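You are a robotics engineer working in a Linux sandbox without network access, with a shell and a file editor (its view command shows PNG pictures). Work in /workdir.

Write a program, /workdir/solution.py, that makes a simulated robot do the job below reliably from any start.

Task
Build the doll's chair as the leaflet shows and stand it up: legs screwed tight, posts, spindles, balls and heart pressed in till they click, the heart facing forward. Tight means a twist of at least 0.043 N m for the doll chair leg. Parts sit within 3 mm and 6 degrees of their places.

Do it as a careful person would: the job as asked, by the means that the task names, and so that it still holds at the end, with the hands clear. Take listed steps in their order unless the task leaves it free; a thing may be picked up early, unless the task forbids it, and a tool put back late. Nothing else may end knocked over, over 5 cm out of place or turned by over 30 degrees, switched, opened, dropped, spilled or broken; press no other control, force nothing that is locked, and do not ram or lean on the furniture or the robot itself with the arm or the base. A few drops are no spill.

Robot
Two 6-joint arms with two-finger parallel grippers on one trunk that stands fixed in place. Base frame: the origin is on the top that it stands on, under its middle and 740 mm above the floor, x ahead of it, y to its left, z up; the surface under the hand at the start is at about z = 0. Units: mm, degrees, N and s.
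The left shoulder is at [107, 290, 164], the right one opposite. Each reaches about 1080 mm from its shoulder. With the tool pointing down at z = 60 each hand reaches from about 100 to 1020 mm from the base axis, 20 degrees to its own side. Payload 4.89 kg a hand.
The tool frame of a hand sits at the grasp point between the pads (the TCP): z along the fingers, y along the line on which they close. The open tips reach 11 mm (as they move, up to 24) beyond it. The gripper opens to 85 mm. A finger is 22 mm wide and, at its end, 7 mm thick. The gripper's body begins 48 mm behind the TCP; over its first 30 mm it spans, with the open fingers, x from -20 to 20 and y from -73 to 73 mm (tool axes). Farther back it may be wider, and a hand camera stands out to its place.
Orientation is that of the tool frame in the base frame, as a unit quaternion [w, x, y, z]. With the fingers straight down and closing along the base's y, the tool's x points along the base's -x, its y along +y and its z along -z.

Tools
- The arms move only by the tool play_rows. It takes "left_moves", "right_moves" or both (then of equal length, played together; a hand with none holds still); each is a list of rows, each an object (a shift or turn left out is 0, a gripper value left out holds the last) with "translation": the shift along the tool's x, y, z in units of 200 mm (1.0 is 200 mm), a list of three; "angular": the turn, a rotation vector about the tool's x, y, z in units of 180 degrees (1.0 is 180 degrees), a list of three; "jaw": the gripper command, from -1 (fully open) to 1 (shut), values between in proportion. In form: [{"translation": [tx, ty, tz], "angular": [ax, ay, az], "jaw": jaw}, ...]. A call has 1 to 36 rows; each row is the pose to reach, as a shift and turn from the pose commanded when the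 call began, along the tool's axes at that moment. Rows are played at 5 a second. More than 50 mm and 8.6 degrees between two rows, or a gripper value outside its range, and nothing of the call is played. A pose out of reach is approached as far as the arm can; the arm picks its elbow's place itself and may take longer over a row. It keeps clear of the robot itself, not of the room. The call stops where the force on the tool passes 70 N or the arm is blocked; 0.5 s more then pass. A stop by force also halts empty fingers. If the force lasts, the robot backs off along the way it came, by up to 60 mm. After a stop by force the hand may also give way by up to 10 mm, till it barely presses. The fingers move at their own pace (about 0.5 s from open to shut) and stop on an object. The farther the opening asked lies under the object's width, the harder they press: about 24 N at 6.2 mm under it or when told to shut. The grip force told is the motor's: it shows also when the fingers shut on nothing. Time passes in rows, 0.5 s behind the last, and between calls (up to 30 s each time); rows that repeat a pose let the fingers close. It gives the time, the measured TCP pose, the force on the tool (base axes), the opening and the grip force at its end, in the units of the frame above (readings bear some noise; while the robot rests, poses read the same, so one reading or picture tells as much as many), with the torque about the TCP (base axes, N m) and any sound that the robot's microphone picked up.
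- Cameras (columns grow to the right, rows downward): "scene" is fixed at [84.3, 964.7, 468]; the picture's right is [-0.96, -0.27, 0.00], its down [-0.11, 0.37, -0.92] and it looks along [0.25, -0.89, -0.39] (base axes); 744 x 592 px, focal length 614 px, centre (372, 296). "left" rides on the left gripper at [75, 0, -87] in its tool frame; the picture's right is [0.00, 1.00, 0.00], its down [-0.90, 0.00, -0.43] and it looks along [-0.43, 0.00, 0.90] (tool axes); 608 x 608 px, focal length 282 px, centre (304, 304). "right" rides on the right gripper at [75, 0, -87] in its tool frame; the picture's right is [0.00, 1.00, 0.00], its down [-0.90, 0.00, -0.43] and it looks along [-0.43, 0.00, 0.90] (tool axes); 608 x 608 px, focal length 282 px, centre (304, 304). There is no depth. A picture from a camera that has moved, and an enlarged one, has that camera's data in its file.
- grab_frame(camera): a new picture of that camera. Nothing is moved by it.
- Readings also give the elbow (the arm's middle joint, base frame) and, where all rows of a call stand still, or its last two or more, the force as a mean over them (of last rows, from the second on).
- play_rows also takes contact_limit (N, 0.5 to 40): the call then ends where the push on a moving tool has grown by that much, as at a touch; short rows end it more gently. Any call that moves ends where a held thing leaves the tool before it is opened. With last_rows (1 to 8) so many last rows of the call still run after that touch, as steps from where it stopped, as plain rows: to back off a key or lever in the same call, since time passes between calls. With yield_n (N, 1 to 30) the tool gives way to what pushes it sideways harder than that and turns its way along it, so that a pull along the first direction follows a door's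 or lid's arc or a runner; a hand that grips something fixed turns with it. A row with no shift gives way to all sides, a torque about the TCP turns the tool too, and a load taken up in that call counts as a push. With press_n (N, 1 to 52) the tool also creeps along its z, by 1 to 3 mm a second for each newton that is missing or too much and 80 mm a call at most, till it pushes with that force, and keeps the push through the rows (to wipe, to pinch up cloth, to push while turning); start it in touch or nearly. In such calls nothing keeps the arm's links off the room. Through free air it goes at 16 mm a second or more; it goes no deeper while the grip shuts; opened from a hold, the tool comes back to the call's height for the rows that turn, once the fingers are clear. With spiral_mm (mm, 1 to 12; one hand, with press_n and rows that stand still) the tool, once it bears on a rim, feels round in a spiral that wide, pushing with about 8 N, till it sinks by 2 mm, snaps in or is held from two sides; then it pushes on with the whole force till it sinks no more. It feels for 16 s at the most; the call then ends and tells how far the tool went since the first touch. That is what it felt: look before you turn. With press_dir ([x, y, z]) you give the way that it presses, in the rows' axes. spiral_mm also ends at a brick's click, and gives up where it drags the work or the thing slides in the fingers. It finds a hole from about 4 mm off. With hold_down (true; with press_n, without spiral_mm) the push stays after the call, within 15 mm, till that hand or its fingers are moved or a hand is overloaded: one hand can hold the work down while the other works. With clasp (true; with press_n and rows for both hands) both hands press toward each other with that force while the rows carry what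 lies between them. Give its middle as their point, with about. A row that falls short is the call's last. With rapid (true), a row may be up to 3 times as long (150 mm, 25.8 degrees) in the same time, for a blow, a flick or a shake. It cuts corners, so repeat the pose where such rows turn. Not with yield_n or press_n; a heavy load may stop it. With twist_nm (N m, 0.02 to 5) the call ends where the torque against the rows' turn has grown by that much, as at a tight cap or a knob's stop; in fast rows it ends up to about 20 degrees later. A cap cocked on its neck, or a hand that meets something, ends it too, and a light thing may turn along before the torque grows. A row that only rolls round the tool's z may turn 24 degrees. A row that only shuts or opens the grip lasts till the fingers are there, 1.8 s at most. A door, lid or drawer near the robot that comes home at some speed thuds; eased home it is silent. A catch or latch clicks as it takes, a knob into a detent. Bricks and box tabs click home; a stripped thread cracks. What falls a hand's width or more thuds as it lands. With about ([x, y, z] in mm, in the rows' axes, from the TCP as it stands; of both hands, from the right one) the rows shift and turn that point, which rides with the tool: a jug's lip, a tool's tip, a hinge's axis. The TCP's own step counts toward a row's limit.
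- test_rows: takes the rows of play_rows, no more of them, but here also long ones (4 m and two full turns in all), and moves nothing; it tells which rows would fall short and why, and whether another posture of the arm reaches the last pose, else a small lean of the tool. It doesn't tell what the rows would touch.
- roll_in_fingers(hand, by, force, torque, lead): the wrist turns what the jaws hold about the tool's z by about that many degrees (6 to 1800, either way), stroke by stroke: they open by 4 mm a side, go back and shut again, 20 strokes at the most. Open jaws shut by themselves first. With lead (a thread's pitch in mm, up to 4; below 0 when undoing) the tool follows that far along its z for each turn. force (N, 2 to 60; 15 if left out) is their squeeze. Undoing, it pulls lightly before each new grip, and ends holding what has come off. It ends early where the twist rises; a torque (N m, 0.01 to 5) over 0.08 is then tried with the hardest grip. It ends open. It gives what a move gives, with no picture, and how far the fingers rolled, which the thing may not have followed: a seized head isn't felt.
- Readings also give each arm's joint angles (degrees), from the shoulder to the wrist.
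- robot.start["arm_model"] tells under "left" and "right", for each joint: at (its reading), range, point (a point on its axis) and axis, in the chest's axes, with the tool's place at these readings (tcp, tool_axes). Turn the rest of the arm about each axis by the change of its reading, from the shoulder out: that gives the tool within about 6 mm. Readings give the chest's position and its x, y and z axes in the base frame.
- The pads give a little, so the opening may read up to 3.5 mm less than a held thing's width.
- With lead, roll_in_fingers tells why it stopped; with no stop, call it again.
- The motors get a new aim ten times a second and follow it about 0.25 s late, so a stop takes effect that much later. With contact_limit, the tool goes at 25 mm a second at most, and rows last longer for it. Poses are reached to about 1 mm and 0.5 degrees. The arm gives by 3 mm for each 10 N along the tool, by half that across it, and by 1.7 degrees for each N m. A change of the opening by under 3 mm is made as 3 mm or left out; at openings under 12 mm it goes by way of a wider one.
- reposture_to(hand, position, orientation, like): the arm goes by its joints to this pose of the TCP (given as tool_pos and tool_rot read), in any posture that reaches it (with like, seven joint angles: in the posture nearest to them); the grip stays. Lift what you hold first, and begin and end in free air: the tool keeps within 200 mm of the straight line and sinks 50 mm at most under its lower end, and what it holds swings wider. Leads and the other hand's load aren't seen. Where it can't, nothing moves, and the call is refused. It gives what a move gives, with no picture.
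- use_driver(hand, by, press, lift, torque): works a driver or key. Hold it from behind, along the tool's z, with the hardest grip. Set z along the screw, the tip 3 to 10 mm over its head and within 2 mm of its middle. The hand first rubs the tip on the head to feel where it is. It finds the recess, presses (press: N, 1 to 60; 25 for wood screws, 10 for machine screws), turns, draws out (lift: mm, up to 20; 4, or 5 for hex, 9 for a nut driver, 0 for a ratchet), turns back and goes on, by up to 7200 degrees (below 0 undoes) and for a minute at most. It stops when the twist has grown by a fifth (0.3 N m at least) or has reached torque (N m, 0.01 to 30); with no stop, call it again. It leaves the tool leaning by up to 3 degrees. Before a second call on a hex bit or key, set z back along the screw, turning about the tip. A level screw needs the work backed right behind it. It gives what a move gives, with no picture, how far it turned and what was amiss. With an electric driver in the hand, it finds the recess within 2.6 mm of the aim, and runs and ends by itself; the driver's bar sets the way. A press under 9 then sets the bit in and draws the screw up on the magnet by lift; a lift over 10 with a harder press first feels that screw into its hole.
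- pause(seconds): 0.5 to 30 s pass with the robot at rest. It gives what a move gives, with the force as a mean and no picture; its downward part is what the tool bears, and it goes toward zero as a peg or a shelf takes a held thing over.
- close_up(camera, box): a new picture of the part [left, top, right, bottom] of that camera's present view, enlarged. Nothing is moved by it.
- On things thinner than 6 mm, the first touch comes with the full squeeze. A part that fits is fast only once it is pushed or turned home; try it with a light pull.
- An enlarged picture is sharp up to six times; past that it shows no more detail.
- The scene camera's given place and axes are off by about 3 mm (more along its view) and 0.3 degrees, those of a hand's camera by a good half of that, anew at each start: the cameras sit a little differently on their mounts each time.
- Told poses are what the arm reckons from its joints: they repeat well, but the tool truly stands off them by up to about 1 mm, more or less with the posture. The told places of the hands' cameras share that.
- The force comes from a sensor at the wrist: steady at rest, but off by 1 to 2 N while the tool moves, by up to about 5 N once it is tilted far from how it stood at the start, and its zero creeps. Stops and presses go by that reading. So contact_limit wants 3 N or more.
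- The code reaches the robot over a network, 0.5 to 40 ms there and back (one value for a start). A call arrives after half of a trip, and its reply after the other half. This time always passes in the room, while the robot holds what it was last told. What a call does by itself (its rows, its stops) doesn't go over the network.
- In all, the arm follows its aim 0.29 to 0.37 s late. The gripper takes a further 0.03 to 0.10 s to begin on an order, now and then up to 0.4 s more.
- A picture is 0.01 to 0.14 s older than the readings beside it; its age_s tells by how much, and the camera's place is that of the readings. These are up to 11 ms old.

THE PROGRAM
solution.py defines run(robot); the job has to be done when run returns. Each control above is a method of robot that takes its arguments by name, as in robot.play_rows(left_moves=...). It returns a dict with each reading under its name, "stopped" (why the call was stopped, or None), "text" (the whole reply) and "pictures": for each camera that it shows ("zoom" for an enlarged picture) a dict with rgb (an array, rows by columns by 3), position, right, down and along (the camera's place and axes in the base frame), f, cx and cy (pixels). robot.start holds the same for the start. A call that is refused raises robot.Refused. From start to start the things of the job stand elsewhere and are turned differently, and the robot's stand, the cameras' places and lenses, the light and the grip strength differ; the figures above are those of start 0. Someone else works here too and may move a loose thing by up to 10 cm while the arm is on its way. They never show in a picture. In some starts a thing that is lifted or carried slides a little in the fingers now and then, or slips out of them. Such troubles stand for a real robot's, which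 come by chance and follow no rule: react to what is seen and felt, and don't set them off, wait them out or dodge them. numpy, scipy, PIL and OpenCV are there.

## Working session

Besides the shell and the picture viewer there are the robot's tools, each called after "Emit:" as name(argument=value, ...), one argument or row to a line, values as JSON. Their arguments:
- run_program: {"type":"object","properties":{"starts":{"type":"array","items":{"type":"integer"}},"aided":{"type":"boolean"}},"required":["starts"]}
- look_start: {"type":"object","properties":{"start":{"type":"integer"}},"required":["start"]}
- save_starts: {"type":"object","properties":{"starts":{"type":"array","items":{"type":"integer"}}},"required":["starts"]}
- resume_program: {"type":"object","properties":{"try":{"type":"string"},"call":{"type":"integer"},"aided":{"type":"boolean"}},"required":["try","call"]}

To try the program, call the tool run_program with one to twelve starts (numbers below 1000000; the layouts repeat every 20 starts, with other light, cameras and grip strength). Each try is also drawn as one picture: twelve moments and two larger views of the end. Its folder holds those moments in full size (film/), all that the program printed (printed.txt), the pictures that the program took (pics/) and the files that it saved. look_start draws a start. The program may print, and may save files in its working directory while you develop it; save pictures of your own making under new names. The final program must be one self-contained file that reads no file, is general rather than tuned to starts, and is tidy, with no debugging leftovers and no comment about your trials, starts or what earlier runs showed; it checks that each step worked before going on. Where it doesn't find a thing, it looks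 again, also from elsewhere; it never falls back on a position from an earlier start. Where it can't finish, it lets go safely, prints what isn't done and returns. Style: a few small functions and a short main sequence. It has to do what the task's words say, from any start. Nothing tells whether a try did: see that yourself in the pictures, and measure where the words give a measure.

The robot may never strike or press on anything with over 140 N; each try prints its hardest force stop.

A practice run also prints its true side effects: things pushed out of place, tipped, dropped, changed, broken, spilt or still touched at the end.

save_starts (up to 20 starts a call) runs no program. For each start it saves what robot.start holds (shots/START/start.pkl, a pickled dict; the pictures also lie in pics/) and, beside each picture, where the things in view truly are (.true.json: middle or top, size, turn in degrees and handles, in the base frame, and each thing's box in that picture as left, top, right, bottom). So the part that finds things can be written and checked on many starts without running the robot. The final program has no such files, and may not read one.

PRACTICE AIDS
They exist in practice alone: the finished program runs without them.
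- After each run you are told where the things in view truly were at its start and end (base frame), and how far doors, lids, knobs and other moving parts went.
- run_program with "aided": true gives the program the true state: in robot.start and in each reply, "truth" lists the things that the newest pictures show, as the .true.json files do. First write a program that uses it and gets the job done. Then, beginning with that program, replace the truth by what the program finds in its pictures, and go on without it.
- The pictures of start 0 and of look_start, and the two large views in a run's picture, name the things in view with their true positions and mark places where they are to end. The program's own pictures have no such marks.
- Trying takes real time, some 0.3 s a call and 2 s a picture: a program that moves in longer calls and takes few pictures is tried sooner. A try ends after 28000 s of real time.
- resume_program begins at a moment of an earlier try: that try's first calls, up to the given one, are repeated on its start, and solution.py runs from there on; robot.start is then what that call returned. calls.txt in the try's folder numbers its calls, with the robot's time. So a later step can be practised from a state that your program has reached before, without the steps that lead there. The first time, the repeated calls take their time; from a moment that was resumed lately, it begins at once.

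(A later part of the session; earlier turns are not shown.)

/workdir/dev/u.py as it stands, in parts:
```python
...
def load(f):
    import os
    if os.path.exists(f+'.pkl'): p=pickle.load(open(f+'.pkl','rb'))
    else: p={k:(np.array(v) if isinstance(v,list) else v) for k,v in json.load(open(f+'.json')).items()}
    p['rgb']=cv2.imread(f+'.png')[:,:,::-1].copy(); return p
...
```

```bash
cd /workdir; head -20 runs/008_start9/printed.txt | sed 's/z=\[[^]]*\]//'
```

```text
20 t=133.3 p=[348.8, 37.1, 105.5]  yaw=-70.0 F=[-3.5, 2.2, 13.3] T=[0.06, -0.03, 0.0] w=16.5 g=31.1  [0.13, 0.01, 0.0] [-3.9, 2.3, 15.9]
40 t=136.3 p=[348.9, 37.1, 105.5]  yaw=-90.0 F=[-4.0, 2.8, 15.9] T=[0.05, 0.0, 0.0] w=16.5 g=31.1  [0.05, 0.0, 0.0] [-4.1, 2.9, 16.0]
60 t=139.4 p=[348.9, 37.1, 105.4]  yaw=-110.0 F=[-3.9, 3.0, 16.0] T=[0.03, 0.01, 0.0] w=16.5 g=31.3  [0.05, 0.01, -0.01] [-3.9, 2.7, 16.2]
80 t=142.4 p=[348.8, 37.1, 105.3]  yaw=-129.7 F=[-3.1, 2.0, 13.2] T=[0.08, 0.05, 0.0] w=16.5 g=31.0  [0.05, 0.06, -0.01] [-3.7, 2.7, 16.1]
100 t=145.4 p=[348.8, 37.1, 105.3]  yaw=-149.9 F=[-3.8, 2.8, 16.3] T=[0.05, 0.02, -0.01] w=16.5 g=31.0  [0.07, 0.04, -0.02] [-3.0, 2.1, 13.8]
120 t=148.4 p=[348.8, 37.1, 105.2]  yaw=-169.8 F=[-3.1, 1.9, 13.2] T=[0.08, 0.03, 0.01] w=16.5 g=30.8  [0.08, -0.04, 0.0] [-4.1, 2.4, 15.1]
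-97.0 [349.0, 37.0, 63.0] seat [386.0, -25.0, 9.0] y80.0 t180
140 t=151.5 p=[348.8, 37.1, 105.1]  yaw=170.2 F=[-4.2, 2.9, 15.8] T=[-0.01, -0.04, 0.0] w=16.5 g=30.8  [0.04, -0.07, -0.01] [-4.4, 2.7, 16.1]
160 t=162.6 p=[349.0, 37.0, 99.4]  yaw=90.3 F=[-3.4, 2.7, 16.0] T=[0.1, 0.09, 0.06] w=16.7 g=30.4  [0.11, 0.1, 0.04] [-3.4, 2.8, 15.7]
165 t=165.6 p=[349.0, 37.0, 99.4]  yaw=85.2 F=[-4.1, 3.0, 16.1] T=[0.05, 0.0, 0.07] w=16.7 g=31.1  [0.04, 0.03, 0.06] [-3.7, 3.1, 15.9]
170 t=168.6 p=[349.0, 36.9, 99.4]  yaw=80.1 F=[-3.1, 2.5, 13.1] T=[0.06, 0.04, 0.08] w=16.7 g=30.7  [0.06, 0.03, 0.07] [-3.8, 2.9, 15.8]
175 t=171.6 p=[348.9, 36.7, 99.2]  yaw=75.6 F=[-4.0, 2.4, 15.5] T=[0.1, 0.05, 0.2] w=16.5 g=30.4  [0.11, 0.1, 0.18] [-3.6, 2.4, 15.9]
180 t=174.6 p=[348.7, 36.5, 98.7]  yaw=70.5 F=[-4.5, 0.0, 15.3] T=[0.0, -0.03, 0.21] w=16.7 g=30.3  [0.02, 0.02, 0.18] [-4.2, -0.3, 15.4]
-149.0 [349.0, 37.0, 63.0] seat [386.0, -25.0, 9.0] y80.0 t180
185 t=177.7 p=[348.6, 36.4, 98.3]  yaw=65.7 F=[-4.4, 2.1, 14.6] T=[0.08, 0.05, 0.22] w=17.3 g=30.6  [0.13, 0.06, 0.2] [-4.3, 1.8, 14.6]
190 t=180.7 p=[348.5, 36.6, 98.2]  yaw=60.7 F=[-3.6, -0.3, 14.8] T=[0.03, 0.07, 0.17] w=17.3 g=30.6  [0.02, 0.08, 0.14] [-3.5, -0.3, 14.7]
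195 t=183.7 p=[348.5, 36.8, 97.7]  yaw=55.4 F=[-3.4, -0.4, 14.4] T=[0.04, 0.06, 0.12] w=17.3 g=31.3  [0.08, 0.04, 0.1] [-3.5, -0.6, 14.4]
200 t=186.8 p=[348.5, 36.6, 97.1]  yaw=50.6 F=[-3.8, 1.8, 13.6] T=[0.06, -0.01, 0.09] w=16.7 g=30.8  [0.05, 0.03, 0.07] [-3.5, 2.0, 13.6]
205 t=189.8 p=[348.5, 36.6, 96.8]  yaw=45.4 F=[-4.0, 2.8, 15.9] T=[0.05, 0.04, 0.22] w=16.7 g=31.2  [0.07, 0.03, 0.19] [-4.1, 2.7, 15.8]
210 t=192.8 p=[348.6, 36.9, 96.6]  yaw=40.7 F=[-2.7, 0.0, 15.1] T=[0.03, 0.1, 0.32] w=17.3 g=30.8  [0.07, 0.07, 0.27] [-3.0, -0.2, 15.1]
```

```bash
cd /workdir; cat > dev/core1.py <<'E'
import numpy as np, cv2, pickle, time
from scipy.spatial.transform import Rotation
DOWN = np.diag([-1.0, 1.0, -1.0])
UP = np.array([0.0, 0.0, 1.0])
def turn(axis, degrees): return Rotation.from_euler(axis, degrees, degrees=True).as_matrix()
def rotvec(R): return Rotation.from_matrix(R).as_rotvec(degrees=True)
def rotmat(v): return Rotation.from_rotvec(v, degrees=True).as_matrix()
def heading(v): return float(np.degrees(np.arctan2(v[1], v[0])))
def at(p, z): return np.array([p[0], p[1], z], float)
norm = np.linalg.norm

class Chain:
    JOINTS = [0, 1, 3, 4, 5, 6]
    def __init__(self, model, chest):
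        self.home, self.range, self.points, self.axes = (np.array(model[k], float)[self.JOINTS] for k in ("at", "range", "point", "axis"))
        self.points += chest
        self.axes /= norm(self.axes, axis=1, keepdims=True)
        self.tcp, self.tool = np.add(model["tcp"], chest), np.array(model["tool_axes"]).T
    def forward(self, q):
        R, t, points, axes = np.eye(3), np.zeros(3), [], []
        for p, a, M in zip(self.points, self.axes, rotmat(self.axes * (q - self.home)[:, None])):
            points.append(R @ p + t); axes.append(R @ a)
            R, t = R @ M, t + R @ (p - M @ p)
        return R @ self.tcp + t, R @ self.tool, np.array(points), np.array(axes)
    def solve(self, p, R, q):
        q = np.array(q, float)
        for _ in range(40):
            p0, R0, points, axes = self.forward(q)
            error = np.r_[(p - p0) / 300, np.radians(rotvec(R @ R0.T))]
            if np.abs(error).max() < 1e-3: return q
            J = np.c_[np.cross(axes, p0 - points) / 300, axes].T
            step = np.linalg.solve(J.T @ J + 1e-4 * np.eye(6), J.T @ error)
            q += np.degrees(step * min(1, 0.5 / np.abs(step).max()))
        return None

def between(p0, R0, p1, R1, wind=0, step=45, swing_step=8, roll_step=8):
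    D = R0.T @ R1
    axis = np.cross(UP, D[:, 2])
    swing = axis / max(norm(axis), 1e-9) * np.degrees(np.arctan2(norm(axis), D[2, 2]))
    roll = heading((rotmat(-swing) @ D)[:, 0]) + wind
    n = int(np.ceil(max(1, norm(p1 - p0) / step, np.hypot(norm(swing) / swing_step, roll / roll_step))))
    return [(p0 + (p1 - p0) * t, R0 @ rotmat(swing * t) @ turn("z", roll * t)) for t in np.arange(1, n + 1) / n]

class Rig:
    def __init__(self, robot, model=None):
        self.robot, self.state = robot, robot.start
        self.left, self.right = Arm(self, "left"), Arm(self, "right")
    def call(self, name, **k):
        r = getattr(self.robot, name)(**k)
        if "left_tool_pos" in r: self.state = r
        self.reply = r
        return r

class Arm:
    def __init__(self, rig, name):
        self.rig, self.name = rig, name
        self.chain = Chain(rig.state["arm_model"][name], rig.state["chest position"])
        self.aim = self.R
    def read(self, key): return np.array(self.rig.state[f"{self.name}_{key}"], float)
    p = property(lambda s: s.read("tool_pos"))
    R = property(lambda s: Rotation.from_quat(s.read("tool_rot"), scalar_first=True).as_matrix())
    q = property(lambda s: s.read("joint angles")[Chain.JOINTS])
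    width = property(lambda s: float(s.read("grip_width")))
    def rows(self, poses, p0, width=None):
        rows = [{"translation": (self.aim.T @ (p - p0) / 200).tolist(), "angular": (rotvec(self.aim.T @ R) / 180).tolist()} for p, R in poses]
        if width is not None: rows[0]["jaw"] = float(1 - 2 * width / 85)
        return rows
    def play(self, poses, width=None, **k):
        p0 = self.p
        for i in range(0, len(poses), 36):
            part = poses[i:i + 36]
            r = self.rig.call("play_rows", **{self.name + "_moves": self.rows(part, p0, width)}, **k)
            p0, self.aim = part[-1]
            if r["stopped"] or "out of reach" in r["text"]:
                off = rotvec(self.aim.T @ self.R)
                if norm(off) > 1:
                    rolled = self.aim @ turn("z", heading((self.aim.T @ self.R)[:, 0]))
                    self.aim = rolled if norm(rotvec(rolled.T @ self.R)) < 1.5 else self.R
                break
        return r
    def path(self, p, R, **k):
        q = self.q
        for pose in between(self.p, self.aim, p, R, step=200, swing_step=40, roll_step=60):
            q = self.chain.solve(*pose, q)
            if q is None: raise RuntimeError("unreachable")
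        sense = np.sign(self.chain.axes[5] @ self.chain.tool[:, 2])
        wind = -360 * sense * np.round(q[5] / 360)
        return between(self.p, self.aim, p, R, wind, **k)
    def move(self, p, R=None, width=None, step=45, hold=1, **k):
        poses = self.path(np.array(p, float), self.aim if R is None else R, step=step)
        r = self.play(poses + poses[-1:] * hold, width, **k)
        if "out of reach" in r["text"] or (r['stopped'] and not k): print('!!', self.brief())
        return r
    def settle(self, p, R=None, **k):
        self.move(p, R, hold=2, **k)
        for _ in range(3):
            e = p - self.p
            if np.abs(e).max() < 0.65: break
            self.move(self.p + np.round(e), hold=2)
    def still(self, n=4, **k): return self.play([(self.p, self.aim)] * n, **k)
    def jaw(self, width): return self.still(1, width=width)
    def roll(self, deg, step=22, hold=1, **k):
        n = int(np.ceil(abs(deg) / step))
        poses = [(self.p, self.aim @ turn("z", deg * i / n)) for i in range(1, n + 1)]
        return self.play(poses + poses[-1:] * hold, **k)
    def brief(self):
        r = self.rig.state; h = self.name; R = self.R
        extra = [l for l in r['text'].split('\n') if not l.startswith(('left_', 'right_', 'chest', 'clock', 'left joints', 'right joints'))]
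        return f"t={r['clock']} p={r[h+'_tool_pos']} z={np.round(R[:,2],3)} yaw={heading(-R[:,0]):.1f} F={r[h+'_ft_force']} T={r[h+'_torque']} w={r[h+'_grip_width']} g={r[h+'_grasp_force']} " + ' | '.join(extra)
    def shot(self, name, P=None, half=50):
        if P is None: pic = self.rig.call('grab_frame', camera=self.name)['pictures'][self.name]
        else:
            d = self.R.T @ (np.array(P, float) - self.p) - [75, 0, -87]
            z = d @ [-0.43, 0, 0.903]; u = 304 + 282.3 * d[1] / z; v = 304 + 282.3 * (d @ [-0.903, 0, -0.43]) / z
            u, v = (int(np.clip(a, half, 608 - half)) for a in (u, v))
            pic = self.rig.call('close_up', camera=self.name, box=[u - half, v - half, u + half, v + half])['pictures']['zoom']
        cv2.imwrite(name + '.png', pic['rgb'][:, :, ::-1])
        pickle.dump({**{k: v for k, v in pic.items() if k != 'rgb'}, 'p': self.p, 'R': self.R, 'aim': self.aim, 'w': self.width, 'truth': self.rig.reply.get('truth')}, open(name + '.pkl', 'wb'))
        return pic
def truth(rig, name, fresh=True):
    if fresh: rig.call('close_up', camera='scene', box=[0, 0, 744, 592])
    return [t for t in rig.reply['truth'] if name in t['name']]
def tb(rig, *names, fresh=True): return '; '.join(f"{t['name'].split()[-1]} {[int(c) for c in t['centre']]} y{t['yaw']:.0f} t{t['tilt']}" for t in truth(rig, '', fresh) if any(n in t['name'] for n in names))
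E
cat dev/core1.py > solution.py; cat >> solution.py <<'E'
def run(robot):
    rig=Rig(robot); a=rig.left
    seat=truth(rig,'seat')[0]; legs=truth(rig,'leg',False)
    c=at(seat['centre'],18)
    for i,yaw in enumerate((0,37,90,125,-45,-90,-135,-180)):
        R=turn('z',yaw)@DOWN
        a.settle(at(c,150)-R[:,0]*40,R)
        pic=a.shot(f'c{i}',c,120)
        Rc=np.c_[pic['right'],pic['down'],pic['along']]
        print(yaw,np.round(a.p-(at(c,150)-R[:,0]*40),2),np.round(rotvec(a.R@R.T),2),np.round(rotvec(R.T@Rc@(np.array([[0,1,0],[-0.9026,0,-0.4305],[-0.4305,0,0.9026]]))),2),np.round(a.R.T@(pic['position']-a.p),2))
    for i,(u,v) in enumerate(((-55,-30),(-55,48),(55,-30),(55,48))):
        L=np.array(legs[i]['centre'])
        a.move(at(a.p,250)); a.move(at(L,250),DOWN,width=36)
        a.move(at(L,150)); a.settle(at(L,104))
        a.jaw(0); a.move(at(L,130),step=10); a.move(at(L,250))
        seat=truth(rig,'seat')[0]; hole=at(seat['centre'],18)+turn('z',seat['yaw'])@[u,v,0]+[[0,0,0],[2,0,0],[0,-2,0],[0,0,0]][i]
        R=turn('z',120)@DOWN
        a.move(at(hole,250),R); a.settle(hole+[0,0,94+4])
        a.move(hole+[0,0,94-8],step=2,contact_limit=3); print('down',a.brief())
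        a.still(5,press_n=10,spiral_mm=4); print('spiral',a.brief())
        for k in range(6):
            room=a.q[5]+170
            r=a.roll(min(room,340 if k<3 else 200),step=22 if k<3 else 6,press_n=10,twist_nm=0.09); print('roll',round(room),a.brief())
            if r['stopped']:
                rig.call('pause',seconds=0.5); print(a.brief())
                if a.read('torque')[2]>0.07: break
            a.jaw(28); a.roll(a.q[5]-170); a.jaw(0)
        a.jaw(32); print(tb(rig,'leg','seat'))
    a.move(at(a.p,250))
E
```

```text
(no output)
```

Emit:
run_program(
  starts=[9],
  aided=true,
)

```text
start 9: the program ran to its end; ended at 472 s after 179 calls; force stops 0; side effects: none; picture: runs/009_start9/film.png
truly, at the start (base frame, mm): doll chair seat middle [388.0, -20.0, 9.0], turned 85.0 degrees; chair top rail middle [498.0, -116.0, 14.0], turned -89.0 degrees; doll chair leg middle [230.0, 253.0, 65.0], turned -87.0 degrees; doll chair leg middle [233.0, 193.0, 65.0], turned -87.0 degrees; doll chair leg middle [290.0, 256.0, 65.0], turned -87.0 degrees; doll chair leg middle [293.0, 196.0, 65.0], turned -87.0 degrees; chair back post middle [238.0, -182.0, 81.0], turned 93.0 degrees; chair back post middle [242.0, -272.0, 81.0], turned 93.0 degrees; chair spindle middle [240.0, -227.0, 79.0], turned 93.0 degrees; chair spindle middle [187.0, -162.0, 79.0], turned 93.0 degrees; chair spindle middle [189.0, -207.0, 79.0], turned 93.0 degrees; chair spindle middle [191.0, -252.0, 79.0], turned 93.0 degrees; chair spindle middle [194.0, -297.0, 79.0], turned 93.0 degrees; chair ball finial middle [224.0, 125.0, 13.0], turned 161.0 degrees; chair ball finial middle [484.0, 260.0, 13.0], turned 137.0 degrees; wooden heart middle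 [254.0, 59.0, 19.0], turned -56.0 degrees
truly, at the end (base frame, mm): doll chair seat middle [394.0, -24.0, 9.0], turned 86.0 degrees; chair top rail middle [498.0, -116.0, 14.0], turned -89.0 degrees; doll chair leg middle [421.0, -81.0, 63.0], turned 38.0 degrees; doll chair leg middle [381.0, -157.0, 9.0], turned 99.0 degrees; doll chair leg middle [428.0, 29.0, 64.0], turned -132.0 degrees; doll chair leg middle [350.0, 34.0, 63.0], turned 39.0 degrees; chair back post middle [238.0, -182.0, 81.0], turned 93.0 degrees; chair back post middle [242.0, -272.0, 81.0], turned 93.0 degrees; chair spindle middle [240.0, -227.0, 79.0], turned 93.0 degrees; chair spindle middle [187.0, -162.0, 79.0], turned 93.0 degrees; chair spindle middle [189.0, -207.0, 79.0], turned 93.0 degrees; chair spindle middle [191.0, -252.0, 79.0], turned 93.0 degrees; chair spindle middle [194.0, -297.0, 79.0], turned 93.0 degrees; chair ball finial middle [224.0, 125.0, 13.0], turned 161.0 degrees; chair ball finial middle [484.0, 260.0, 13.0], turned 137.0 degrees; wooden heart middle [254.0, 59.0, 19.0], turned -56.0 degrees
001 -1.   ] yaw=156.2 F=[0.9, -0.4, 9.5] T=[0.05, -0.07, 0.01] w=16.7 g=31.0 
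roll 340 t=302.4 p=[429.5, 22.2, 104.1] z=[ 0.005 -0.003 -1.   ] yaw=157.2 F=[3.6, -1.7, 7.8] T=[-0.01, -0.23, 0.01] w=16.5 g=31.0 
roll 340 t=313.4 p=[427.6, 22.8, 98.6] z=[-0.002 -0.002 -1.   ] yaw=157.3 F=[-2.5, 2.9, 9.8] T=[0.03, 0.01, 0.02] w=17.3 g=30.5 
roll 340 t=327.8 p=[428.2, 22.1, 94.5] z=[ 0.003 -0.002 -1.   ] yaw=-62.7 F=[1.1, -1.6, 8.5] T=[-0.16, 0.05, 0.0] w=17.6 g=30.6 
roll 340 t=341.1 p=[428.2, 22.7, 89.2] z=[ 0.001 -0.003 -1.   ] yaw=-63.2 F=[0.3, 1.6, 9.3] T=[0.07, -0.12, 0.0] w=18.1 g=30.8 
roll 340 t=354.3 p=[427.6, 22.3, 83.9] z=[ 0.003 -0.007 -1.   ] yaw=-62.5 F=[-1.7, -1.8, 10.1] T=[0.0, 0.07, 0.02] w=17.6 g=31.0 
seat [390, -27, 9] y82 t180; leg [412, -86, 63] y33 t180; leg [381, -157, 9] y99 t88; leg [428, 23, 64] y-136 t180; leg [293, 196, 65] y-87 t180
down t=384.9 p=[349.8, 33.9, 106.5] z=[-0.001 -0.002 -1.   ] yaw=120.0 F=[0.3, 0.2, 0.9] T=[-0.04, 0.03, 0.0] w=16.7 g=30.8 stopped in row 8 (left hand): the force on the tool changed by as much as was asked; the commanded pose now lies on the row's line, as far along as the tool got
spiral t=402.2 p=[350.2, 33.8, 105.3] z=[-0.    -0.004 -1.   ] yaw=119.3 F=[-1.5, -2.0, 9.5] T=[0.04, 0.01, -0.02] w=16.7 g=30.6 the left tool went since the first touch: [0.2, -0.2, -1.3]
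roll 326 t=406.5 p=[350.1, 33.5, 104.4] z=[-0.002 -0.001 -1.   ] yaw=153.8 F=[-2.1, -2.2, 10.2] T=[0.06, -0.03, 0.0] w=16.7 g=31.4 
roll 340 t=417.9 p=[349.7, 34.1, 100.2] z=[-0.004  0.001 -1.   ] yaw=153.2 F=[-2.2, 2.4, 10.3] T=[0.07, 0.04, 0.01] w=17.3 g=30.9 
roll 340 t=428.9 p=[350.0, 33.8, 95.3] z=[-0.005  0.003 -1.   ] yaw=153.2 F=[-2.4, 1.7, 10.2] T=[0.08, 0.01, 0.01] w=16.7 g=30.7 
roll 340 t=443.4 p=[350.2, 33.5, 90.2] z=[ 0.003 -0.007 -1.   ] yaw=-67.0 F=[0.5, -1.7, 9.5] T=[0.06, 0.0, 0.01] w=17.6 g=30.9 
roll 340 t=456.6 p=[350.4, 33.1, 85.0] z=[ 0.001 -0.006 -1.   ] yaw=-67.0 F=[1.0, -1.9, 9.1] T=[-0.11, 0.12, 0.01] w=17.6 g=30.7 
roll 340 t=464.7 p=[350.1, 33.7, 80.2] z=[ 0.    -0.003 -1.   ] yaw=100.6 F=[0.5, -0.3, 0.7] T=[-0.04, 0.02, -0.08] w=18.9 g=31.1 stopped in row 7 (left hand): the torque grew by the amount asked; the commanded pose is now the measured one
t=465.7 p=[350.0, 33.8, 80.2] z=[ 0.    -0.003 -1.   ] yaw=100.8 F=[0.0, -0.8, 0.0] T=[0.0, -0.07, -0.07] w=18.9 g=30.6 
seat [394, -24, 9] y86 t180; leg [421, -81, 63] y38 t180; leg [381, -157, 9] y99 t88; leg [428, 29, 64] y-132 t180; leg [350, 34, 63] y39 t180
```

```bash
cd /workdir; d=$(ls -d runs/* | tail -1); head -32 $d/printed.txt | sed 's/the commanded pose now.*//' | cut -c1-400
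```

```text
0 [-0.2  0.3 -0.2] [0. 0. 0.] [0.01 0.01 0.09] [ 75.   -0.2 -86.9]
37 [-0.35 -0.17  0.1 ] [-0.22 -0.07 -0.17] [0.14 0.07 0.15] [ 75.03  -0.44 -86.9 ]
90 [-0.6  0.3  0. ] [-0.16  0.16  0.  ] [-0.22  0.18  0.07] [ 75.35  -0.15 -87.09]
125 [-0.06  0.23 -0.3 ] [-0.26  0.    0.08] [-0.14  0.17 -0.02] [ 7.545e+01  8.000e-02 -8.693e+01]
-45 [ 0.02 -0.42 -0.2 ] [0.15 0.06 0.23] [-0.06  0.14 -0.15] [ 7.497e+01  4.000e-02 -8.690e+01]
-90 [-0.1  0.4  0.5] [ 0.08 -0.08  0.16] [-0.07  0.17 -0.18] [ 7.462e+01  3.000e-02 -8.699e+01]
-135 [ 0.18 -0.12  0.1 ] [-0.06 -0.15  0.03] [-0.19  0.1   0.05] [ 75.12  -0.09 -87.02]
-180 [0.1 0.1 0. ] [ 0.11 -0.23 -0.11] [0.06 0.15 0.1 ] [ 7.515e+01  8.000e-02 -8.690e+01]
down t=45.4 p=[413.2, -78.2, 106.3] z=[ 0.002 -0.001 -1.   ] yaw=120.0 F=[0.2, 0.0, 1.2] T=[-0.01, 0.0, 0.01] w=16.7 g=30.4 stopped in row 8 (left hand): the force on the tool changed by as much as was asked; 
spiral t=62.7 p=[413.3, -78.1, 105.1] z=[ 0.004 -0.005 -1.   ] yaw=119.5 F=[-1.7, -2.1, 8.8] T=[0.04, 0.02, -0.01] w=16.7 g=30.8 the left tool went since the first touch: [-0.1, 0.0, -1.3]
roll 332 t=66.9 p=[413.2, -77.8, 104.4] z=[-0.001 -0.004 -1.   ] yaw=148.5 F=[-1.5, -1.9, 9.1] T=[0.07, 0.02, 0.0] w=16.7 g=30.7 
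roll 340 t=78.8 p=[413.3, -76.9, 99.5] z=[-0.001 -0.002 -1.   ] yaw=148.2 F=[-1.6, 2.3, 9.8] T=[0.09, 0.04, 0.01] w=17.3 g=30.5 
roll 340 t=90.2 p=[413.4, -77.4, 94.5] z=[-0.001 -0.004 -1.   ] yaw=148.1 F=[-2.4, 1.3, 10.0] T=[0.1, -0.07, 0.01] w=17.3 g=30.8 
roll 340 t=104.7 p=[414.1, -78.8, 89.4] z=[ 0.006 -0.009 -1.   ] yaw=-71.8 F=[0.2, -3.7, 10.3] T=[-0.11, 0.03, 0.01] w=18.1 g=30.0 
roll 340 t=117.9 p=[414.5, -78.2, 84.1] z=[ 0.004 -0.005 -1.   ] yaw=-72.2 F=[0.9, -0.1, 11.1] T=[0.01, 0.09, 0.01] w=18.1 g=31.0 
roll 340 t=125.5 p=[414.0, -77.4, 79.4] z=[-0.002  0.001 -1.   ] yaw=101.1 F=[-0.7, -0.2, 1.2] T=[0.01, -0.11, -0.08] w=18.9 g=30.6 stopped in row 6 (left hand): the torque grew by the amount asked; the commanded pose is now the measured one
t=126.5 p=[413.9, -77.4, 79.4] z=[-0.002  0.001 -1.   ] yaw=101.2 F=[-0.4, 0.1, 0.7] T=[-0.01, -0.07, -0.07] w=18.9 g=30.7 
seat [388, -21, 9] y87 t180; leg [414, -78, 63] y38 t180; leg [233, 193, 65] y-87 t180; leg [290, 256, 65] y-87 t180; leg [293, 196, 65] y-87 t180
down t=153.2 p=[339.8, -74.4, 112.0] z=[-0.003 -0.001 -1.   ] yaw=120.5 F=[-0.3, 0.2, 1.4] T=[-0.06, -0.06, 0.01] w=16.7 g=30.5 stopped in row 5 (left hand): the force on the tool changed by as much as was asked; 
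spiral t=170.5 p=[340.6, -74.8, 109.0] z=[-0.006  0.001 -1.   ] yaw=119.7 F=[-2.0, -1.1, 7.4] T=[0.0, 0.07, -0.01] w=16.7 g=31.1 the left tool went since the first touch: [0.9, 0.0, -2.6]
roll 336 t=177.4 p=[341.1, -74.9, 108.9] z=[ 0.004 -0.001 -1.   ] yaw=144.0 F=[0.4, 1.4, 11.7] T=[0.1, 0.01, 0.0] w=16.7 g=30.6 
roll 340 t=188.4 p=[341.1, -74.2, 42.1] z=[-0.005  0.004 -1.   ] yaw=143.3 F=[0.3, 0.0, 2.1] T=[-0.02, -0.06, 0.01] w=0.0 g=21.6 
roll 340 t=198.1 p=[340.3, -74.1, 41.9] z=[ 0.  0. -1.] yaw=-10.2 F=[-0.3, -1.5, 0.5] T=[0.16, -0.07, 0.09] w=0.0 g=25.4 stopped in row 8 (left hand): the torque grew by the amount asked; the commanded pose is now the measured one
t=199.1 p=[340.3, -74.0, 41.9] z=[ 0.002 -0.002 -1.   ] yaw=-5.2 F=[0.2, -0.1, 0.7] T=[-0.01, -0.01, -0.01] w=0.0 g=25.1 
roll 340 t=209.0 p=[340.1, -73.8, 41.9] z=[-0.001  0.002 -1.   ] yaw=38.6 F=[-0.6, -1.3, 2.3] T=[0.08, -0.09, -0.02] w=0.0 g=25.1 stopped in row 16 (left hand): the torque grew by the amount asked; the commanded pose is now the measured one
t=210.0 p=[340.1, -73.8, 41.9] z=[-0.001  0.002 -1.   ] yaw=38.6 F=[-0.3, -0.6, 0.3] T=[0.07, -0.06, -0.01] w=0.0 g=25.1 
roll 340 t=227.2 p=[340.6, -74.0, 41.9] z=[ 0.003  0.    -1.   ] yaw=-76.6 F=[0.1, 1.7, 10.2] T=[0.04, -0.12, 0.07] w=0.0 g=21.0 
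roll 340 t=240.4 p=[340.4, -74.1, 41.9] z=[ 0.  0. -1.] yaw=6.7 F=[0.4, -1.2, 3.1] T=[-0.08, -0.04, -0.01] w=0.0 g=21.6 stopped in row 21 (left hand): the held thing left the tool; the commanded pose is now the measured one
t=241.4 p=[340.4, -74.1, 41.9] z=[ 0.  0. -1.] yaw=6.8 F=[0.6, -1.0, 2.8] T=[-0.1, 0.02, -0.01] w=0.0 g=21.2 
seat [391, -26, 9] y83 t180; leg [414, -84, 63] y34 t180; leg [381, -157, 9] y99 t88; leg [290, 256, 65] y-87 t180; leg [293, 196, 65] y-87 t180
down t=267.7 p=[427.4, 22.8, 112.1] z=[ 0.002  0.003 -1.   ] yaw=120.3 F=[-0.5, -0.6, 0.8] T=[0.05, -0.09, 0.01] w=16.7 g=30.8 stopped in row 4 (left hand): the force on the tool changed by as much as was asked; 
spiral t=285.0 p=[427.9, 22.5, 109.3] z=[-0.002 -0.003 -1.   ] yaw=120.9 F=[-0.8, 0.4, 7.0] T=[0.02, -0.05, -0.01] w=16.7 g=31.2 the left tool went since the first touch: [0.4, -0.1, -2.5]
```

```bash
cd /workdir/dev; cat > k1.py <<'E'
from core1 import *
import json
np.set_printoptions(precision=0,suppress=True,linewidth=200)
for s in (9,10,13,0,12):
    st=pickle.load(open(f'../shots/{s}/start.pkl','rb'))
    ch=Chain(st['arm_model']['left'],st['chest position'])
    c=json.load(open(f'../shots/{s}/pics/000_scene.true.json'))['things'][0]['centre']
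    print(s,c,ch.points[0],st['arm_model']['right']['point'][0])
    for phi in (-75,-90,-105,-120,-135):
        z=turn('z',phi)[:,0]
        for hgt in (109,240):
            y=-UP;R=np.c_[np.cross(y,z),y,z]
            p=at(c,hgt)-z*62
            best=None
            for q6 in(-90,90):
                q=ch.solve(p,R,[0,0,130,40,30,q6])
                if q is not None: best=q;break
            print('  ',phi,hgt,best, None if best is None else ch.forward(best)[2][2:].ravel())
E
python3 k1.py
```

```text
9 [388.0, -20.0, 9.0] [ 60. 420. 164.] [60.0, -420.0, 0.0]
   -75 109 [  3.  15. 143.  69. -18. -90.] [172. 408. 574. 315. 401. 209. 309. 274. 209. 335. 177. 109.]
   -75 240 [  3.  -7. 136.  39. -18. -90.] [ 11. 415. 586. 315. 400. 340. 309. 274. 340. 335. 177. 240.]
   -90 109 [  0.  21. 132.  64.  -0. -90.] [214. 412. 560. 389. 411. 209. 388. 284. 209. 388. 184. 109.]
   -90 240 [  0.   3. 126.  39.  -0. -90.] [ 85. 413. 588. 389. 411. 340. 388. 284. 340. 388. 184. 240.]
   -105 109 [  2.  28. 119.  57.  13. -90.] [259. 407. 539. 470. 401. 209. 467. 274. 209. 441. 177. 109.]
   -105 240 [  2.  13. 114.  37.  13. -90.] [158. 410. 577. 470. 401. 340. 466. 274. 340. 441. 177. 240.]
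   -120 109 [  5.  35. 105.  51.  25. -90.] [303. 392. 512. 551. 370. 209. 540. 243. 209. 490. 157. 109.]
   -120 240 [  5.  23. 100.  33.  25. -90.] [225. 398. 555. 551. 370. 340. 540. 243. 340. 490. 157. 240.]
   -135 109 [  9.  42.  91.  43.  36. -90.] [342. 367. 478. 624. 320. 209. 603. 195. 209. 532. 124. 109.]
   -135 240 [  9.  32.  86.  28.  36. -90.] [282. 376. 524. 624. 320. 340. 603. 195. 340. 532. 124. 240.]
10 [274.0, -35.0, 9.0] [ 60. 420. 164.] [60.0, -420.0, 0.0]
   -75 109 [ 11.   7. 157.  74. -26. -90.] [112. 403. 586. 219. 383. 209. 195. 259. 209. 221. 162. 109.]
   -75 240 [ 11. -23. 146.  33. -26. -90.] [-103.  444.  556.  219.  383.  340.  195.  259.  340.  221.  162.  240.]
   -90 109 [  4.  13. 148.  70.  -4. -90.] [154. 406. 579. 284. 396. 209. 274. 269. 209. 274. 169. 109.]
   -90 240 [  4. -11. 139.  38.  -4. -90.] [-24. 420. 581. 284. 396. 340. 274. 269. 340. 274. 169. 240.]
   -105 109 [  5.  19. 136.  65.  10. -90.] [201. 400. 565. 364. 385. 209. 353. 259. 209. 327. 162. 109.]
   -105 240 [  5.   0. 129.  39.  10. -90.] [ 63. 413. 589. 364. 385. 340. 352. 259. 340. 327. 162. 240.]
   -120 109 [  9.  26. 123.  59.  21. -90.] [246. 385. 545. 445. 354. 209. 426. 228. 209. 376. 142. 109.]
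   -120 240 [  9.  11. 117.  38.  21. -90.] [140. 401. 581. 445. 354. 340. 426. 228. 340. 376. 142. 240.]
   -135 109 [ 13.  33. 109.  52.  32. -90.] [286. 359. 519. 518. 304. 209. 489. 180. 209. 418. 109. 109.]
   -135 240 [ 13.  21. 104.  34.  32. -90.] [204. 379. 562. 518. 304. 340. 489. 180. 340. 418. 109. 240.]
13 [398.0, 289.0, 9.0] [ 60. 420. 164.] [60.0, -420.0, 0.0]
   -75 109 [-58.  17. 140.  67.  43. -90.] [131. 521. 571. 211. 650. 209. 319. 582. 209. 345. 486. 109.]
   -75 240 [-58.  -4. 133.  39.  43. -90.] [ 51. 392. 588. 211. 650. 340. 319. 583. 340. 345. 486. 240.]
   -90 109 [-48.  23. 128.  62.  48. -90.] [179. 540. 554. 304. 678. 209. 398. 593. 209. 398. 493. 109.]
   -90 240 [-48.   7. 122.  39.  48. -90.] [ 99. 452. 586. 304. 678. 340. 398. 593. 340. 398. 493. 240.]
   -105 109 [-39.  29. 117.  56.  54. -90.] [227. 545. 535. 397. 682. 209. 477. 583. 209. 451. 486. 109.]
   -105 240 [-39.  15. 111.  37.  54. -90.] [152. 485. 574. 397. 682. 340. 477. 583. 340. 451. 486. 240.]
   -120 109 [-30.  35. 106.  51.  60. -90.] [273. 537. 513. 486. 662. 209. 550. 552. 209. 500. 466. 109.]
   -120 240 [-30.  23. 101.  34.  60. -90.] [204. 496. 557. 486. 662. 340. 550. 552. 340. 500. 466. 240.]
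   -135 109 [-23.  40.  96.  46.  68. -90.] [313. 517. 491. 564. 621. 209. 613. 504. 209. 542. 433. 109.]
   -135 240 [-23.  29.  91.  30.  68. -90.] [251. 492. 537. 564. 621. 340. 613. 504. 340. 542. 433. 240.]
0 [283.0, 86.0, 9.0] [ 60. 420. 164.] [60.0, -420.0, 0.0]
   -75 109 [-48.  -5. 170.  75.  33. -90.] [ 42. 389. 588. 110. 465. 209. 204. 380. 209. 230. 283. 109.]
   -75 240 [-48. -46. 154.  17.  33. -90.] [-141.  187.  458.  110.  465.  340.  204.  380.  340.  230.  283.  240.]
   -90 109 [-29.   9. 154.  73.  29. -90.] [121. 446. 584. 222. 501. 209. 283. 390. 209. 283. 290. 109.]
   -90 240 [-29. -19. 144.  35.  29. -90.] [-59. 346. 565. 222. 501. 340. 283. 390. 340. 283. 290. 240.]
   -105 109 [-19.  17. 141.  67.  34. -90.] [178. 452. 571. 321. 500. 209. 362. 380. 209. 336. 283. 109.]
   -105 240 [-18.  -4. 133.  39.  33. -90.] [ 34. 404. 588. 321. 500. 340. 362. 380. 340. 336. 283. 240.]
   -120 109 [-10.  24. 128.  61.  40. -90.] [229. 442. 553. 413. 474. 209. 435. 349. 209. 385. 263. 109.]
   -120 240 [-10.   7. 122.  39.  40. -90.] [112. 422. 586. 413. 474. 340. 435. 349. 340. 385. 263. 240.]
   -135 109 [ -2.  30. 116.  56.  47. -90.] [272. 420. 532. 494. 428. 209. 498. 301. 209. 427. 230. 109.]
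   -135 240 [ -2.  16. 110.  36.  47. -90.] [178. 417. 572. 494. 428. 340. 498. 301. 340. 427. 230. 240.]
12 [380.0, 186.0, 9.0] [ 60. 420. 164.] [60.0, -420.0, 0.0]
   -75 109 [-47.  11. 150.  71.  32. -90.] [123. 476. 581. 209. 567. 209. 301. 480. 209. 327. 383. 109.]
   -75 240 [-47. -14. 141.  37.  32. -90.] [ -6. 340. 576. 209. 567. 340. 301. 480. 340. 327. 383. 240.]
   -90 109 [-36.  19. 137.  66.  36. -90.] [175. 496. 566. 304. 592. 209. 380. 490. 209. 380. 390. 109.]
   -90 240 [-36.  -1. 130.  39.  36. -90.] [ 61. 412. 589. 304. 592. 340. 380. 490. 340. 380. 390. 240.]
   -105 109 [-28.  25. 124.  60.  43. -90.] [225. 499. 548. 399. 592. 209. 458. 480. 209. 433. 383. 109.]
   -105 240 [-28.  10. 118.  38.  43. -90.] [127. 448. 583. 399. 592. 340. 459. 480. 340. 433. 383. 240.]
   -120 109 [-20.  32. 112.  54.  50. -90.] [272. 490. 526. 488. 569. 209. 532. 449. 209. 482. 363. 109.]
   -120 240 [-20.  18. 107.  35.  50. -90.] [188. 459. 567. 488. 569. 340. 532. 449. 340. 482. 363. 240.]
   -135 109 [-12.  37. 101.  48.  57. -90.] [313. 469. 502. 567. 525. 209. 595. 401. 209. 524. 330. 109.]
   -135 240 [-12.  26.  96.  32.  57. -90.] [242. 453. 547. 567. 525. 340. 595. 401. 340. 524. 330. 240.]
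```

```bash
cd /workdir; cat > dev/aid1.py <<'E'
PECKS=sorted([(i,j) for i in range(-3,4) for j in range(-3,4)],key=lambda d:np.hypot(*d))
def peck(a,target,depth,n=21):
    for d in PECKS[:n]:
        t=target+[*d,0]
        a.settle(t+[0,0,2])
        a.move(a.p-[0,0,depth+3],step=2,contact_limit=3,hold=0); print('  peck',d,np.round(a.p-target,1),a.read('ft_force'))
        if a.p[2]<target[2]-depth+1: return True
        a.move(at(a.p,target[2]+2),hold=0)
def legs_stage(rig):
    a=rig.left; legs=truth(rig,'leg')
    for i,(u,v) in enumerate(((-55,-30),(-55,48),(55,-30),(55,48))):
        L=np.array(legs[i]['centre'])
        a.move(at(a.p,250)); a.move(at(L,250),DOWN,width=36)
        a.move(at(L,150)); a.settle(at(L,104))
        a.jaw(0); a.move(at(L,130),step=10); a.move(at(L,250))
        seat=truth(rig,'seat')[0]; hole=at(seat['centre'],18)+turn('z',seat['yaw'])@[u,v,0]
        R=turn('z',120)@DOWN
        a.move(at(hole,250),R); a.move(hole+[0,0,94+6])
        assert peck(a,hole+[0,0,94],4.5)
        a.still(4,press_n=6); axis=a.p
        for k in range(8):
            r=a.roll(a.q[5]+170,step=22 if k<4 else 10,press_n=6,twist_nm=0.06); print('roll',a.brief()[:170])
            if r['stopped']:
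                a.roll(25,step=4,hold=2,press_n=10); print('tight',a.brief())
                if a.read('torque')[2]>0.07: break
            a.move(axis,width=28); a.roll(a.q[5]-170); a.settle(axis); a.jaw(0)
        a.jaw(32); print(tb(rig,'leg','seat'))
    a.move(at(a.p,250))
E
cat dev/core1.py dev/aid1.py > solution.py; cat >> solution.py <<'E'
def run(robot):
    import os; print(os.getcwd(),os.path.exists('/workdir/dev/u.py'),os.cpu_count())
    rig=Rig(robot); legs_stage(rig)
E
```

```text
(no output)
```

Emit:
run_program(
  starts=[9],
  aided=true,
)

```text
start 9: the program ran to its end; ended at 322 s after 152 calls; force stops 0; side effects: none; picture: runs/010_start9/film.png
truly, at the start (base frame, mm): doll chair seat middle [388.0, -20.0, 9.0], turned 85.0 degrees; chair top rail middle [498.0, -116.0, 14.0], turned -89.0 degrees; doll chair leg middle [230.0, 253.0, 65.0], turned -87.0 degrees; doll chair leg middle [233.0, 193.0, 65.0], turned -87.0 degrees; doll chair leg middle [290.0, 256.0, 65.0], turned -87.0 degrees; doll chair leg middle [293.0, 196.0, 65.0], turned -87.0 degrees; chair back post middle [238.0, -182.0, 81.0], turned 93.0 degrees; chair back post middle [242.0, -272.0, 81.0], turned 93.0 degrees; chair spindle middle [240.0, -227.0, 79.0], turned 93.0 degrees; chair spindle middle [187.0, -162.0, 79.0], turned 93.0 degrees; chair spindle middle [189.0, -207.0, 79.0], turned 93.0 degrees; chair spindle middle [191.0, -252.0, 79.0], turned 93.0 degrees; chair spindle middle [194.0, -297.0, 79.0], turned 93.0 degrees; chair ball finial middle [224.0, 125.0, 13.0], turned 161.0 degrees; chair ball finial middle [484.0, 260.0, 13.0], turned 137.0 degrees; wooden heart middle [254.0, 59.0, 19.0], turned -56.0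 degrees
truly, at the end (base frame, mm): doll chair seat middle [400.0, -24.0, 9.0], turned 66.0 degrees; chair top rail middle [498.0, -116.0, 14.0], turned -89.0 degrees; doll chair leg middle [405.0, -87.0, 63.0], turned 14.0 degrees; doll chair leg middle [333.0, -54.0, 63.0], turned 21.0 degrees; doll chair leg middle [450.0, 14.0, 63.0], turned 29.0 degrees; doll chair leg middle [379.0, 46.0, 63.0], turned 33.0 degrees; chair back post middle [238.0, -182.0, 81.0], turned 93.0 degrees; chair back post middle [242.0, -272.0, 81.0], turned 93.0 degrees; chair spindle middle [240.0, -227.0, 79.0], turned 93.0 degrees; chair spindle middle [187.0, -162.0, 79.0], turned 93.0 degrees; chair spindle middle [189.0, -207.0, 79.0], turned 93.0 degrees; chair spindle middle [191.0, -252.0, 79.0], turned 93.0 degrees; chair spindle middle [194.0, -297.0, 79.0], turned 93.0 degrees; chair ball finial middle [224.0, 125.0, 13.0], turned 161.0 degrees; chair ball finial middle [484.0, 260.0, 13.0], turned 137.0 degrees; wooden heart middle [254.0, 59.0, 19.0], turned -56.0 degrees
aw=143.9 F=[-1.4, 1.3, 5.1] T=[0.0, -0.04, 0.01] w=16.7 g=30.6 
roll t=157.2 p=[337.6, -62.2, 106.2] z=[-0.001  0.002 -1.   ] yaw=45.4 F=[0.5, -0.3, 1.1] T=[-0.04, -0.1, -0.06] w=16.5 g=30.1 stopped in row 10 (left hand): the torque grew b
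tight t=159.7 p=[337.5, -62.5, 105.8] z=[ 0.004  0.001 -1.   ] yaw=21.7 F=[0.1, 1.0, 9.5] T=[0.07, -0.04, 0.15] w=16.5 g=30.9 
seat [402, -27, 9] y70 t180; leg [412, -89, 63] y18 t180; leg [338, -62, 63] y25 t180; leg [290, 256, 65] y-87 t180; leg [293, 196, 65] y-87 t180
  peck (0, 0) [-0.2  0.1 -5.7] [ 0.3  0.  -0.4]
roll t=187.0 p=[448.9, 14.2, 105.3] z=[ 0.002 -0.    -1.   ] yaw=157.5 F=[-2.3, 1.9, 7.7] T=[0.01, -0.01, 0.01] w=16.7 g=30.8 
roll t=200.8 p=[448.7, 14.1, 105.6] z=[ 0. -0. -1.] yaw=157.7 F=[-1.3, 0.9, 5.3] T=[0.03, 0.02, 0.01] w=16.5 g=30.3 
roll t=214.2 p=[449.3, 14.1, 105.5] z=[ 0.     0.002 -1.   ] yaw=157.5 F=[1.4, 1.7, 6.4] T=[-0.03, 0.04, 0.01] w=16.5 g=30.8 
roll t=227.1 p=[448.9, 14.3, 105.2] z=[-0.002  0.    -1.   ] yaw=157.5 F=[-1.4, 0.8, 4.5] T=[0.03, -0.03, 0.01] w=16.7 g=30.3 
roll t=238.1 p=[449.5, 14.6, 106.3] z=[ 0.  0. -1.] yaw=45.3 F=[-0.9, -0.7, 0.0] T=[0.01, -0.08, -0.06] w=16.5 g=30.9 stopped in row 12 (left hand): the torque grew by the amo
tight t=240.6 p=[450.2, 14.3, 105.5] z=[ 0.004 -0.001 -1.   ] yaw=20.9 F=[-3.0, 1.1, 9.0] T=[0.04, 0.04, 0.11] w=16.5 g=30.8 
seat [400, -24, 9] y66 t180; leg [405, -86, 63] y15 t180; leg [334, -55, 63] y21 t180; leg [450, 14, 63] y29 t180; leg [293, 196, 65] y-87 t180
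  peck (0, 0) [ 0.2 -0.2 -5.7] [-0.6  0.5 -0.2]
roll t=268.0 p=[378.6, 45.6, 105.2] z=[-0.002  0.    -1.   ] yaw=156.1 F=[-1.4, 1.1, 5.3] T=[0.04, 0.0, 0.0] w=16.7 g=30.7 
roll t=279.9 p=[379.1, 45.5, 105.5] z=[-0.004  0.001 -1.   ] yaw=156.5 F=[-0.7, 0.7, 4.9] T=[0.02, 0.06, 0.02] w=16.7 g=30.9 
roll t=292.8 p=[378.4, 45.7, 105.7] z=[-0.002  0.    -1.   ] yaw=156.1 F=[-1.7, 1.8, 4.9] T=[-0.02, -0.07, 0.02] w=16.5 g=30.3 
roll t=305.8 p=[378.5, 45.6, 105.5] z=[-0.    -0.002 -1.   ] yaw=156.3 F=[-1.7, 1.2, 4.9] T=[0.01, -0.02, 0.02] w=16.7 g=31.6 
roll t=316.6 p=[378.8, 45.7, 106.2] z=[ 0.001  0.003 -1.   ] yaw=48.0 F=[0.2, 0.3, 1.0] T=[0.0, -0.13, -0.06] w=16.5 g=30.6 stopped in row 11 (left hand): the torque grew by t
tight t=319.1 p=[379.1, 45.7, 105.5] z=[ 0.002  0.002 -1.   ] yaw=24.0 F=[-2.0, 1.4, 9.8] T=[0.06, 0.04, 0.1] w=16.5 g=30.7 
seat [400, -24, 9] y66 t180; leg [405, -87, 63] y14 t180; leg [333, -54, 63] y21 t180; leg [450, 14, 63] y29 t180; leg [379, 46, 63] y33 t180
```

```bash
cd /workdir; d=$(ls -d runs/* | tail -1); head -22 $d/printed.txt | sed 's/the commanded pose now.*//' | cut -c1-400; tail -1 $d/calls.txt
```

```text
/workdir/runs/010_start9 True 2
  peck (0, 0) [ 0.1 -0.7 -5.5] [ 0.  -0.6  0.7]
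roll t=28.1 p=[413.4, -77.9, 105.6] z=[ 0. -0. -1.] yaw=148.1 F=[-1.0, 0.3, 7.3] T=[0.09, 0.03, 0.02] w=16.7 g=30.8 
roll t=41.9 p=[413.3, -77.7, 105.8] z=[-0.001 -0.002 -1.   ] yaw=148.1 F=[-1.1, 0.7, 4.7] T=[0.04, 0.02, 0.01] w=16.7 g=31.0 
roll t=54.4 p=[413.9, -78.1, 106.1] z=[-0.003  0.003 -1.   ] yaw=148.1 F=[-1.0, 0.4, 4.8] T=[0.04, 0.02, 0.01] w=16.5 g=30.6 
roll t=66.9 p=[413.4, -78.3, 105.9] z=[ 0. -0. -1.] yaw=148.2 F=[-1.5, 1.2, 7.2] T=[0.06, 0.04, 0.0] w=16.5 g=30.9 
roll t=78.0 p=[414.0, -77.8, 106.5] z=[-0.001  0.002 -1.   ] yaw=49.0 F=[0.3, -0.3, 1.4] T=[0.02, -0.03, -0.07] w=16.5 g=30.7 stopped in row 10 (left hand): the torque grew by
tight t=80.5 p=[414.5, -78.2, 106.3] z=[ 0.002  0.    -1.   ] yaw=25.3 F=[-1.1, 1.2, 9.7] T=[0.07, 0.04, 0.17] w=16.5 g=30.8 
seat [396, -18, 9] y78 t180; leg [414, -78, 63] y27 t180; leg [233, 193, 65] y-87 t180; leg [290, 256, 65] y-87 t180; leg [293, 196, 65] y-87 t180
  peck (0, 0) [-0.1  0.2 -5.7] [-1.1 -0.1  1.2]
roll t=108.3 p=[337.8, -62.2, 105.5] z=[-0.002  0.001 -1.   ] yaw=144.0 F=[-0.9, 1.0, 5.9] T=[0.04, 0.09, 0.01] w=16.7 g=30.8 
roll t=121.5 p=[337.0, -61.6, 105.3] z=[-0.003  0.003 -1.   ] yaw=143.9 F=[-0.9, 1.0, 5.3] T=[0.05, 0.07, 0.01] w=16.7 g=31.7 
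roll t=134.2 p=[337.1, -61.8, 106.1] z=[-0.002  0.001 -1.   ] yaw=143.9 F=[-0.4, 0.8, 5.4] T=[0.07, 0.07, 0.01] w=16.5 g=30.9 
roll t=147.2 p=[337.0, -61.7, 104.6] z=[-0.003 -0.001 -1.   ] yaw=143.9 F=[-1.4, 1.3, 5.1] T=[0.0, -0.04, 0.01] w=16.7 g=30.6 
roll t=157.2 p=[337.6, -62.2, 106.2] z=[-0.001  0.002 -1.   ] yaw=45.4 F=[0.5, -0.3, 1.1] T=[-0.04, -0.1, -0.06] w=16.5 g=30.1 stopped in row 10 (left hand): the torque grew b
tight t=159.7 p=[337.5, -62.5, 105.8] z=[ 0.004  0.001 -1.   ] yaw=21.7 F=[0.1, 1.0, 9.5] T=[0.07, -0.04, 0.15] w=16.5 g=30.9 
seat [402, -27, 9] y70 t180; leg [412, -89, 63] y18 t180; leg [338, -62, 63] y25 t180; leg [290, 256, 65] y-87 t180; leg [293, 196, 65] y-87 t180
  peck (0, 0) [-0.2  0.1 -5.7] [ 0.3  0.  -0.4]
roll t=187.0 p=[448.9, 14.2, 105.3] z=[ 0.002 -0.    -1.   ] yaw=157.5 F=[-2.3, 1.9, 7.7] T=[0.01, -0.01, 0.01] w=16.7 g=30.8 
roll t=200.8 p=[448.7, 14.1, 105.6] z=[ 0. -0. -1.] yaw=157.7 F=[-1.3, 0.9, 5.3] T=[0.03, 0.02, 0.01] w=16.5 g=30.3 
roll t=214.2 p=[449.3, 14.1, 105.5] z=[ 0.     0.002 -1.   ] yaw=157.5 F=[1.4, 1.7, 6.4] T=[-0.03, 0.04, 0.01] w=16.5 g=30.8 
roll t=227.1 p=[448.9, 14.3, 105.2] z=[-0.002  0.    -1.   ] yaw=157.5 F=[-1.4, 0.8, 4.5] T=[0.03, -0.03, 0.01] w=16.7 g=30.3 
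152 322.4 s play_rows
```

```bash
cd /workdir; cat >> dev/aid1.py <<'E'
def joint_path(a,q1,n=None):
    q0=a.q; n=int(np.abs(q1-q0).sum()/3)+1
    P=[a.chain.forward(q0+(q1-q0)*t)[:2] for t in np.arange(1,n+1)/n]
    out=[];last=(a.p,a.aim)
    for i,ps in enumerate(P):
        if i==n-1 or norm(P[i+1][0]-last[0])>42 or norm(rotvec(last[1].T@P[i+1][1]))>7.8: out.append(ps);last=ps
    return out
def flip_stage(rig,phi=-115):
    L,Rr=rig.left,rig.right
    seat=truth(rig,'seat')[0]; c=np.array(seat['centre']); M=turn('z',seat['yaw'])
    z=turn('z',phi)[:,0]; Rg=np.c_[np.cross(UP,z),UP,z]; H=190
    q=L.chain.solve(at(c,H+60)-z*150,Rg,[0,0,130,40,30,90]); print(q)
    L.move([450,330,300],DOWN)
    L.play(joint_path(L,q)); L.move(at(c,H)-z*150,Rg,width=50); print(L.brief())
    leg=c+M@[-55,-30,0]; d=c-leg
    R=turn('z',heading(d)-90)@DOWN
    Rr.move(at(leg,300),R,width=36); Rr.move(at(leg,150)); Rr.settle(at(leg,100)); Rr.jaw(0); print(Rr.brief())
    Rr.move(at(leg,130),step=5); print(Rr.brief(),tb(rig,'seat','leg'))
    Rr.move(at(leg,100+H-9),step=20); print(Rr.brief(),tb(rig,'seat'))
    T=turn('z',phi+180-seat['yaw'])
    Rr.move(at(c-T@d,100+H-9),T@R,step=10); print(Rr.brief(),tb(rig,'seat','leg'))
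    L.shot('l0'); Rr.shot('r0')
    seat=truth(rig,'seat')[0]
    L.move(np.array(seat['centre'])-z*62,step=10,contact_limit=4); print(L.brief())
    L.shot('l1')
    L.jaw(0); print(L.brief()); print(Rr.brief())
    Rr.jaw(36); print(L.brief(),tb(rig,'seat'))
    Rr.move(Rr.p+[0,0,70],step=20); Rr.move([400,-330,380])
    L.roll(180,step=8); print(L.brief(),tb(rig,'seat','leg'))
    L.move(at(L.p,125),step=20); L.move(at(L.p,100),step=2,contact_limit=4); print(L.brief(),tb(rig,'seat','leg'))
    L.shot('l2')
    R=turn('z',phi+180)@DOWN
    Rr.move(at(c,380)-R[:,0]*10,R); Rr.move(at(Rr.p,240)); Rr.shot('r1'); Rr.shot('r2',at(c,118),130)
E
cat dev/core1.py dev/aid1.py > solution.py; cat >> solution.py <<'E'
def run(robot):
    print('arm_model' in robot.start)
    if 'arm_model' not in robot.start: robot.start['arm_model']=pickle.load(open('/workdir/shots/9/start.pkl','rb'))['arm_model']
    rig=Rig(robot); flip_stage(rig)
E
```

```text
(no output)
```

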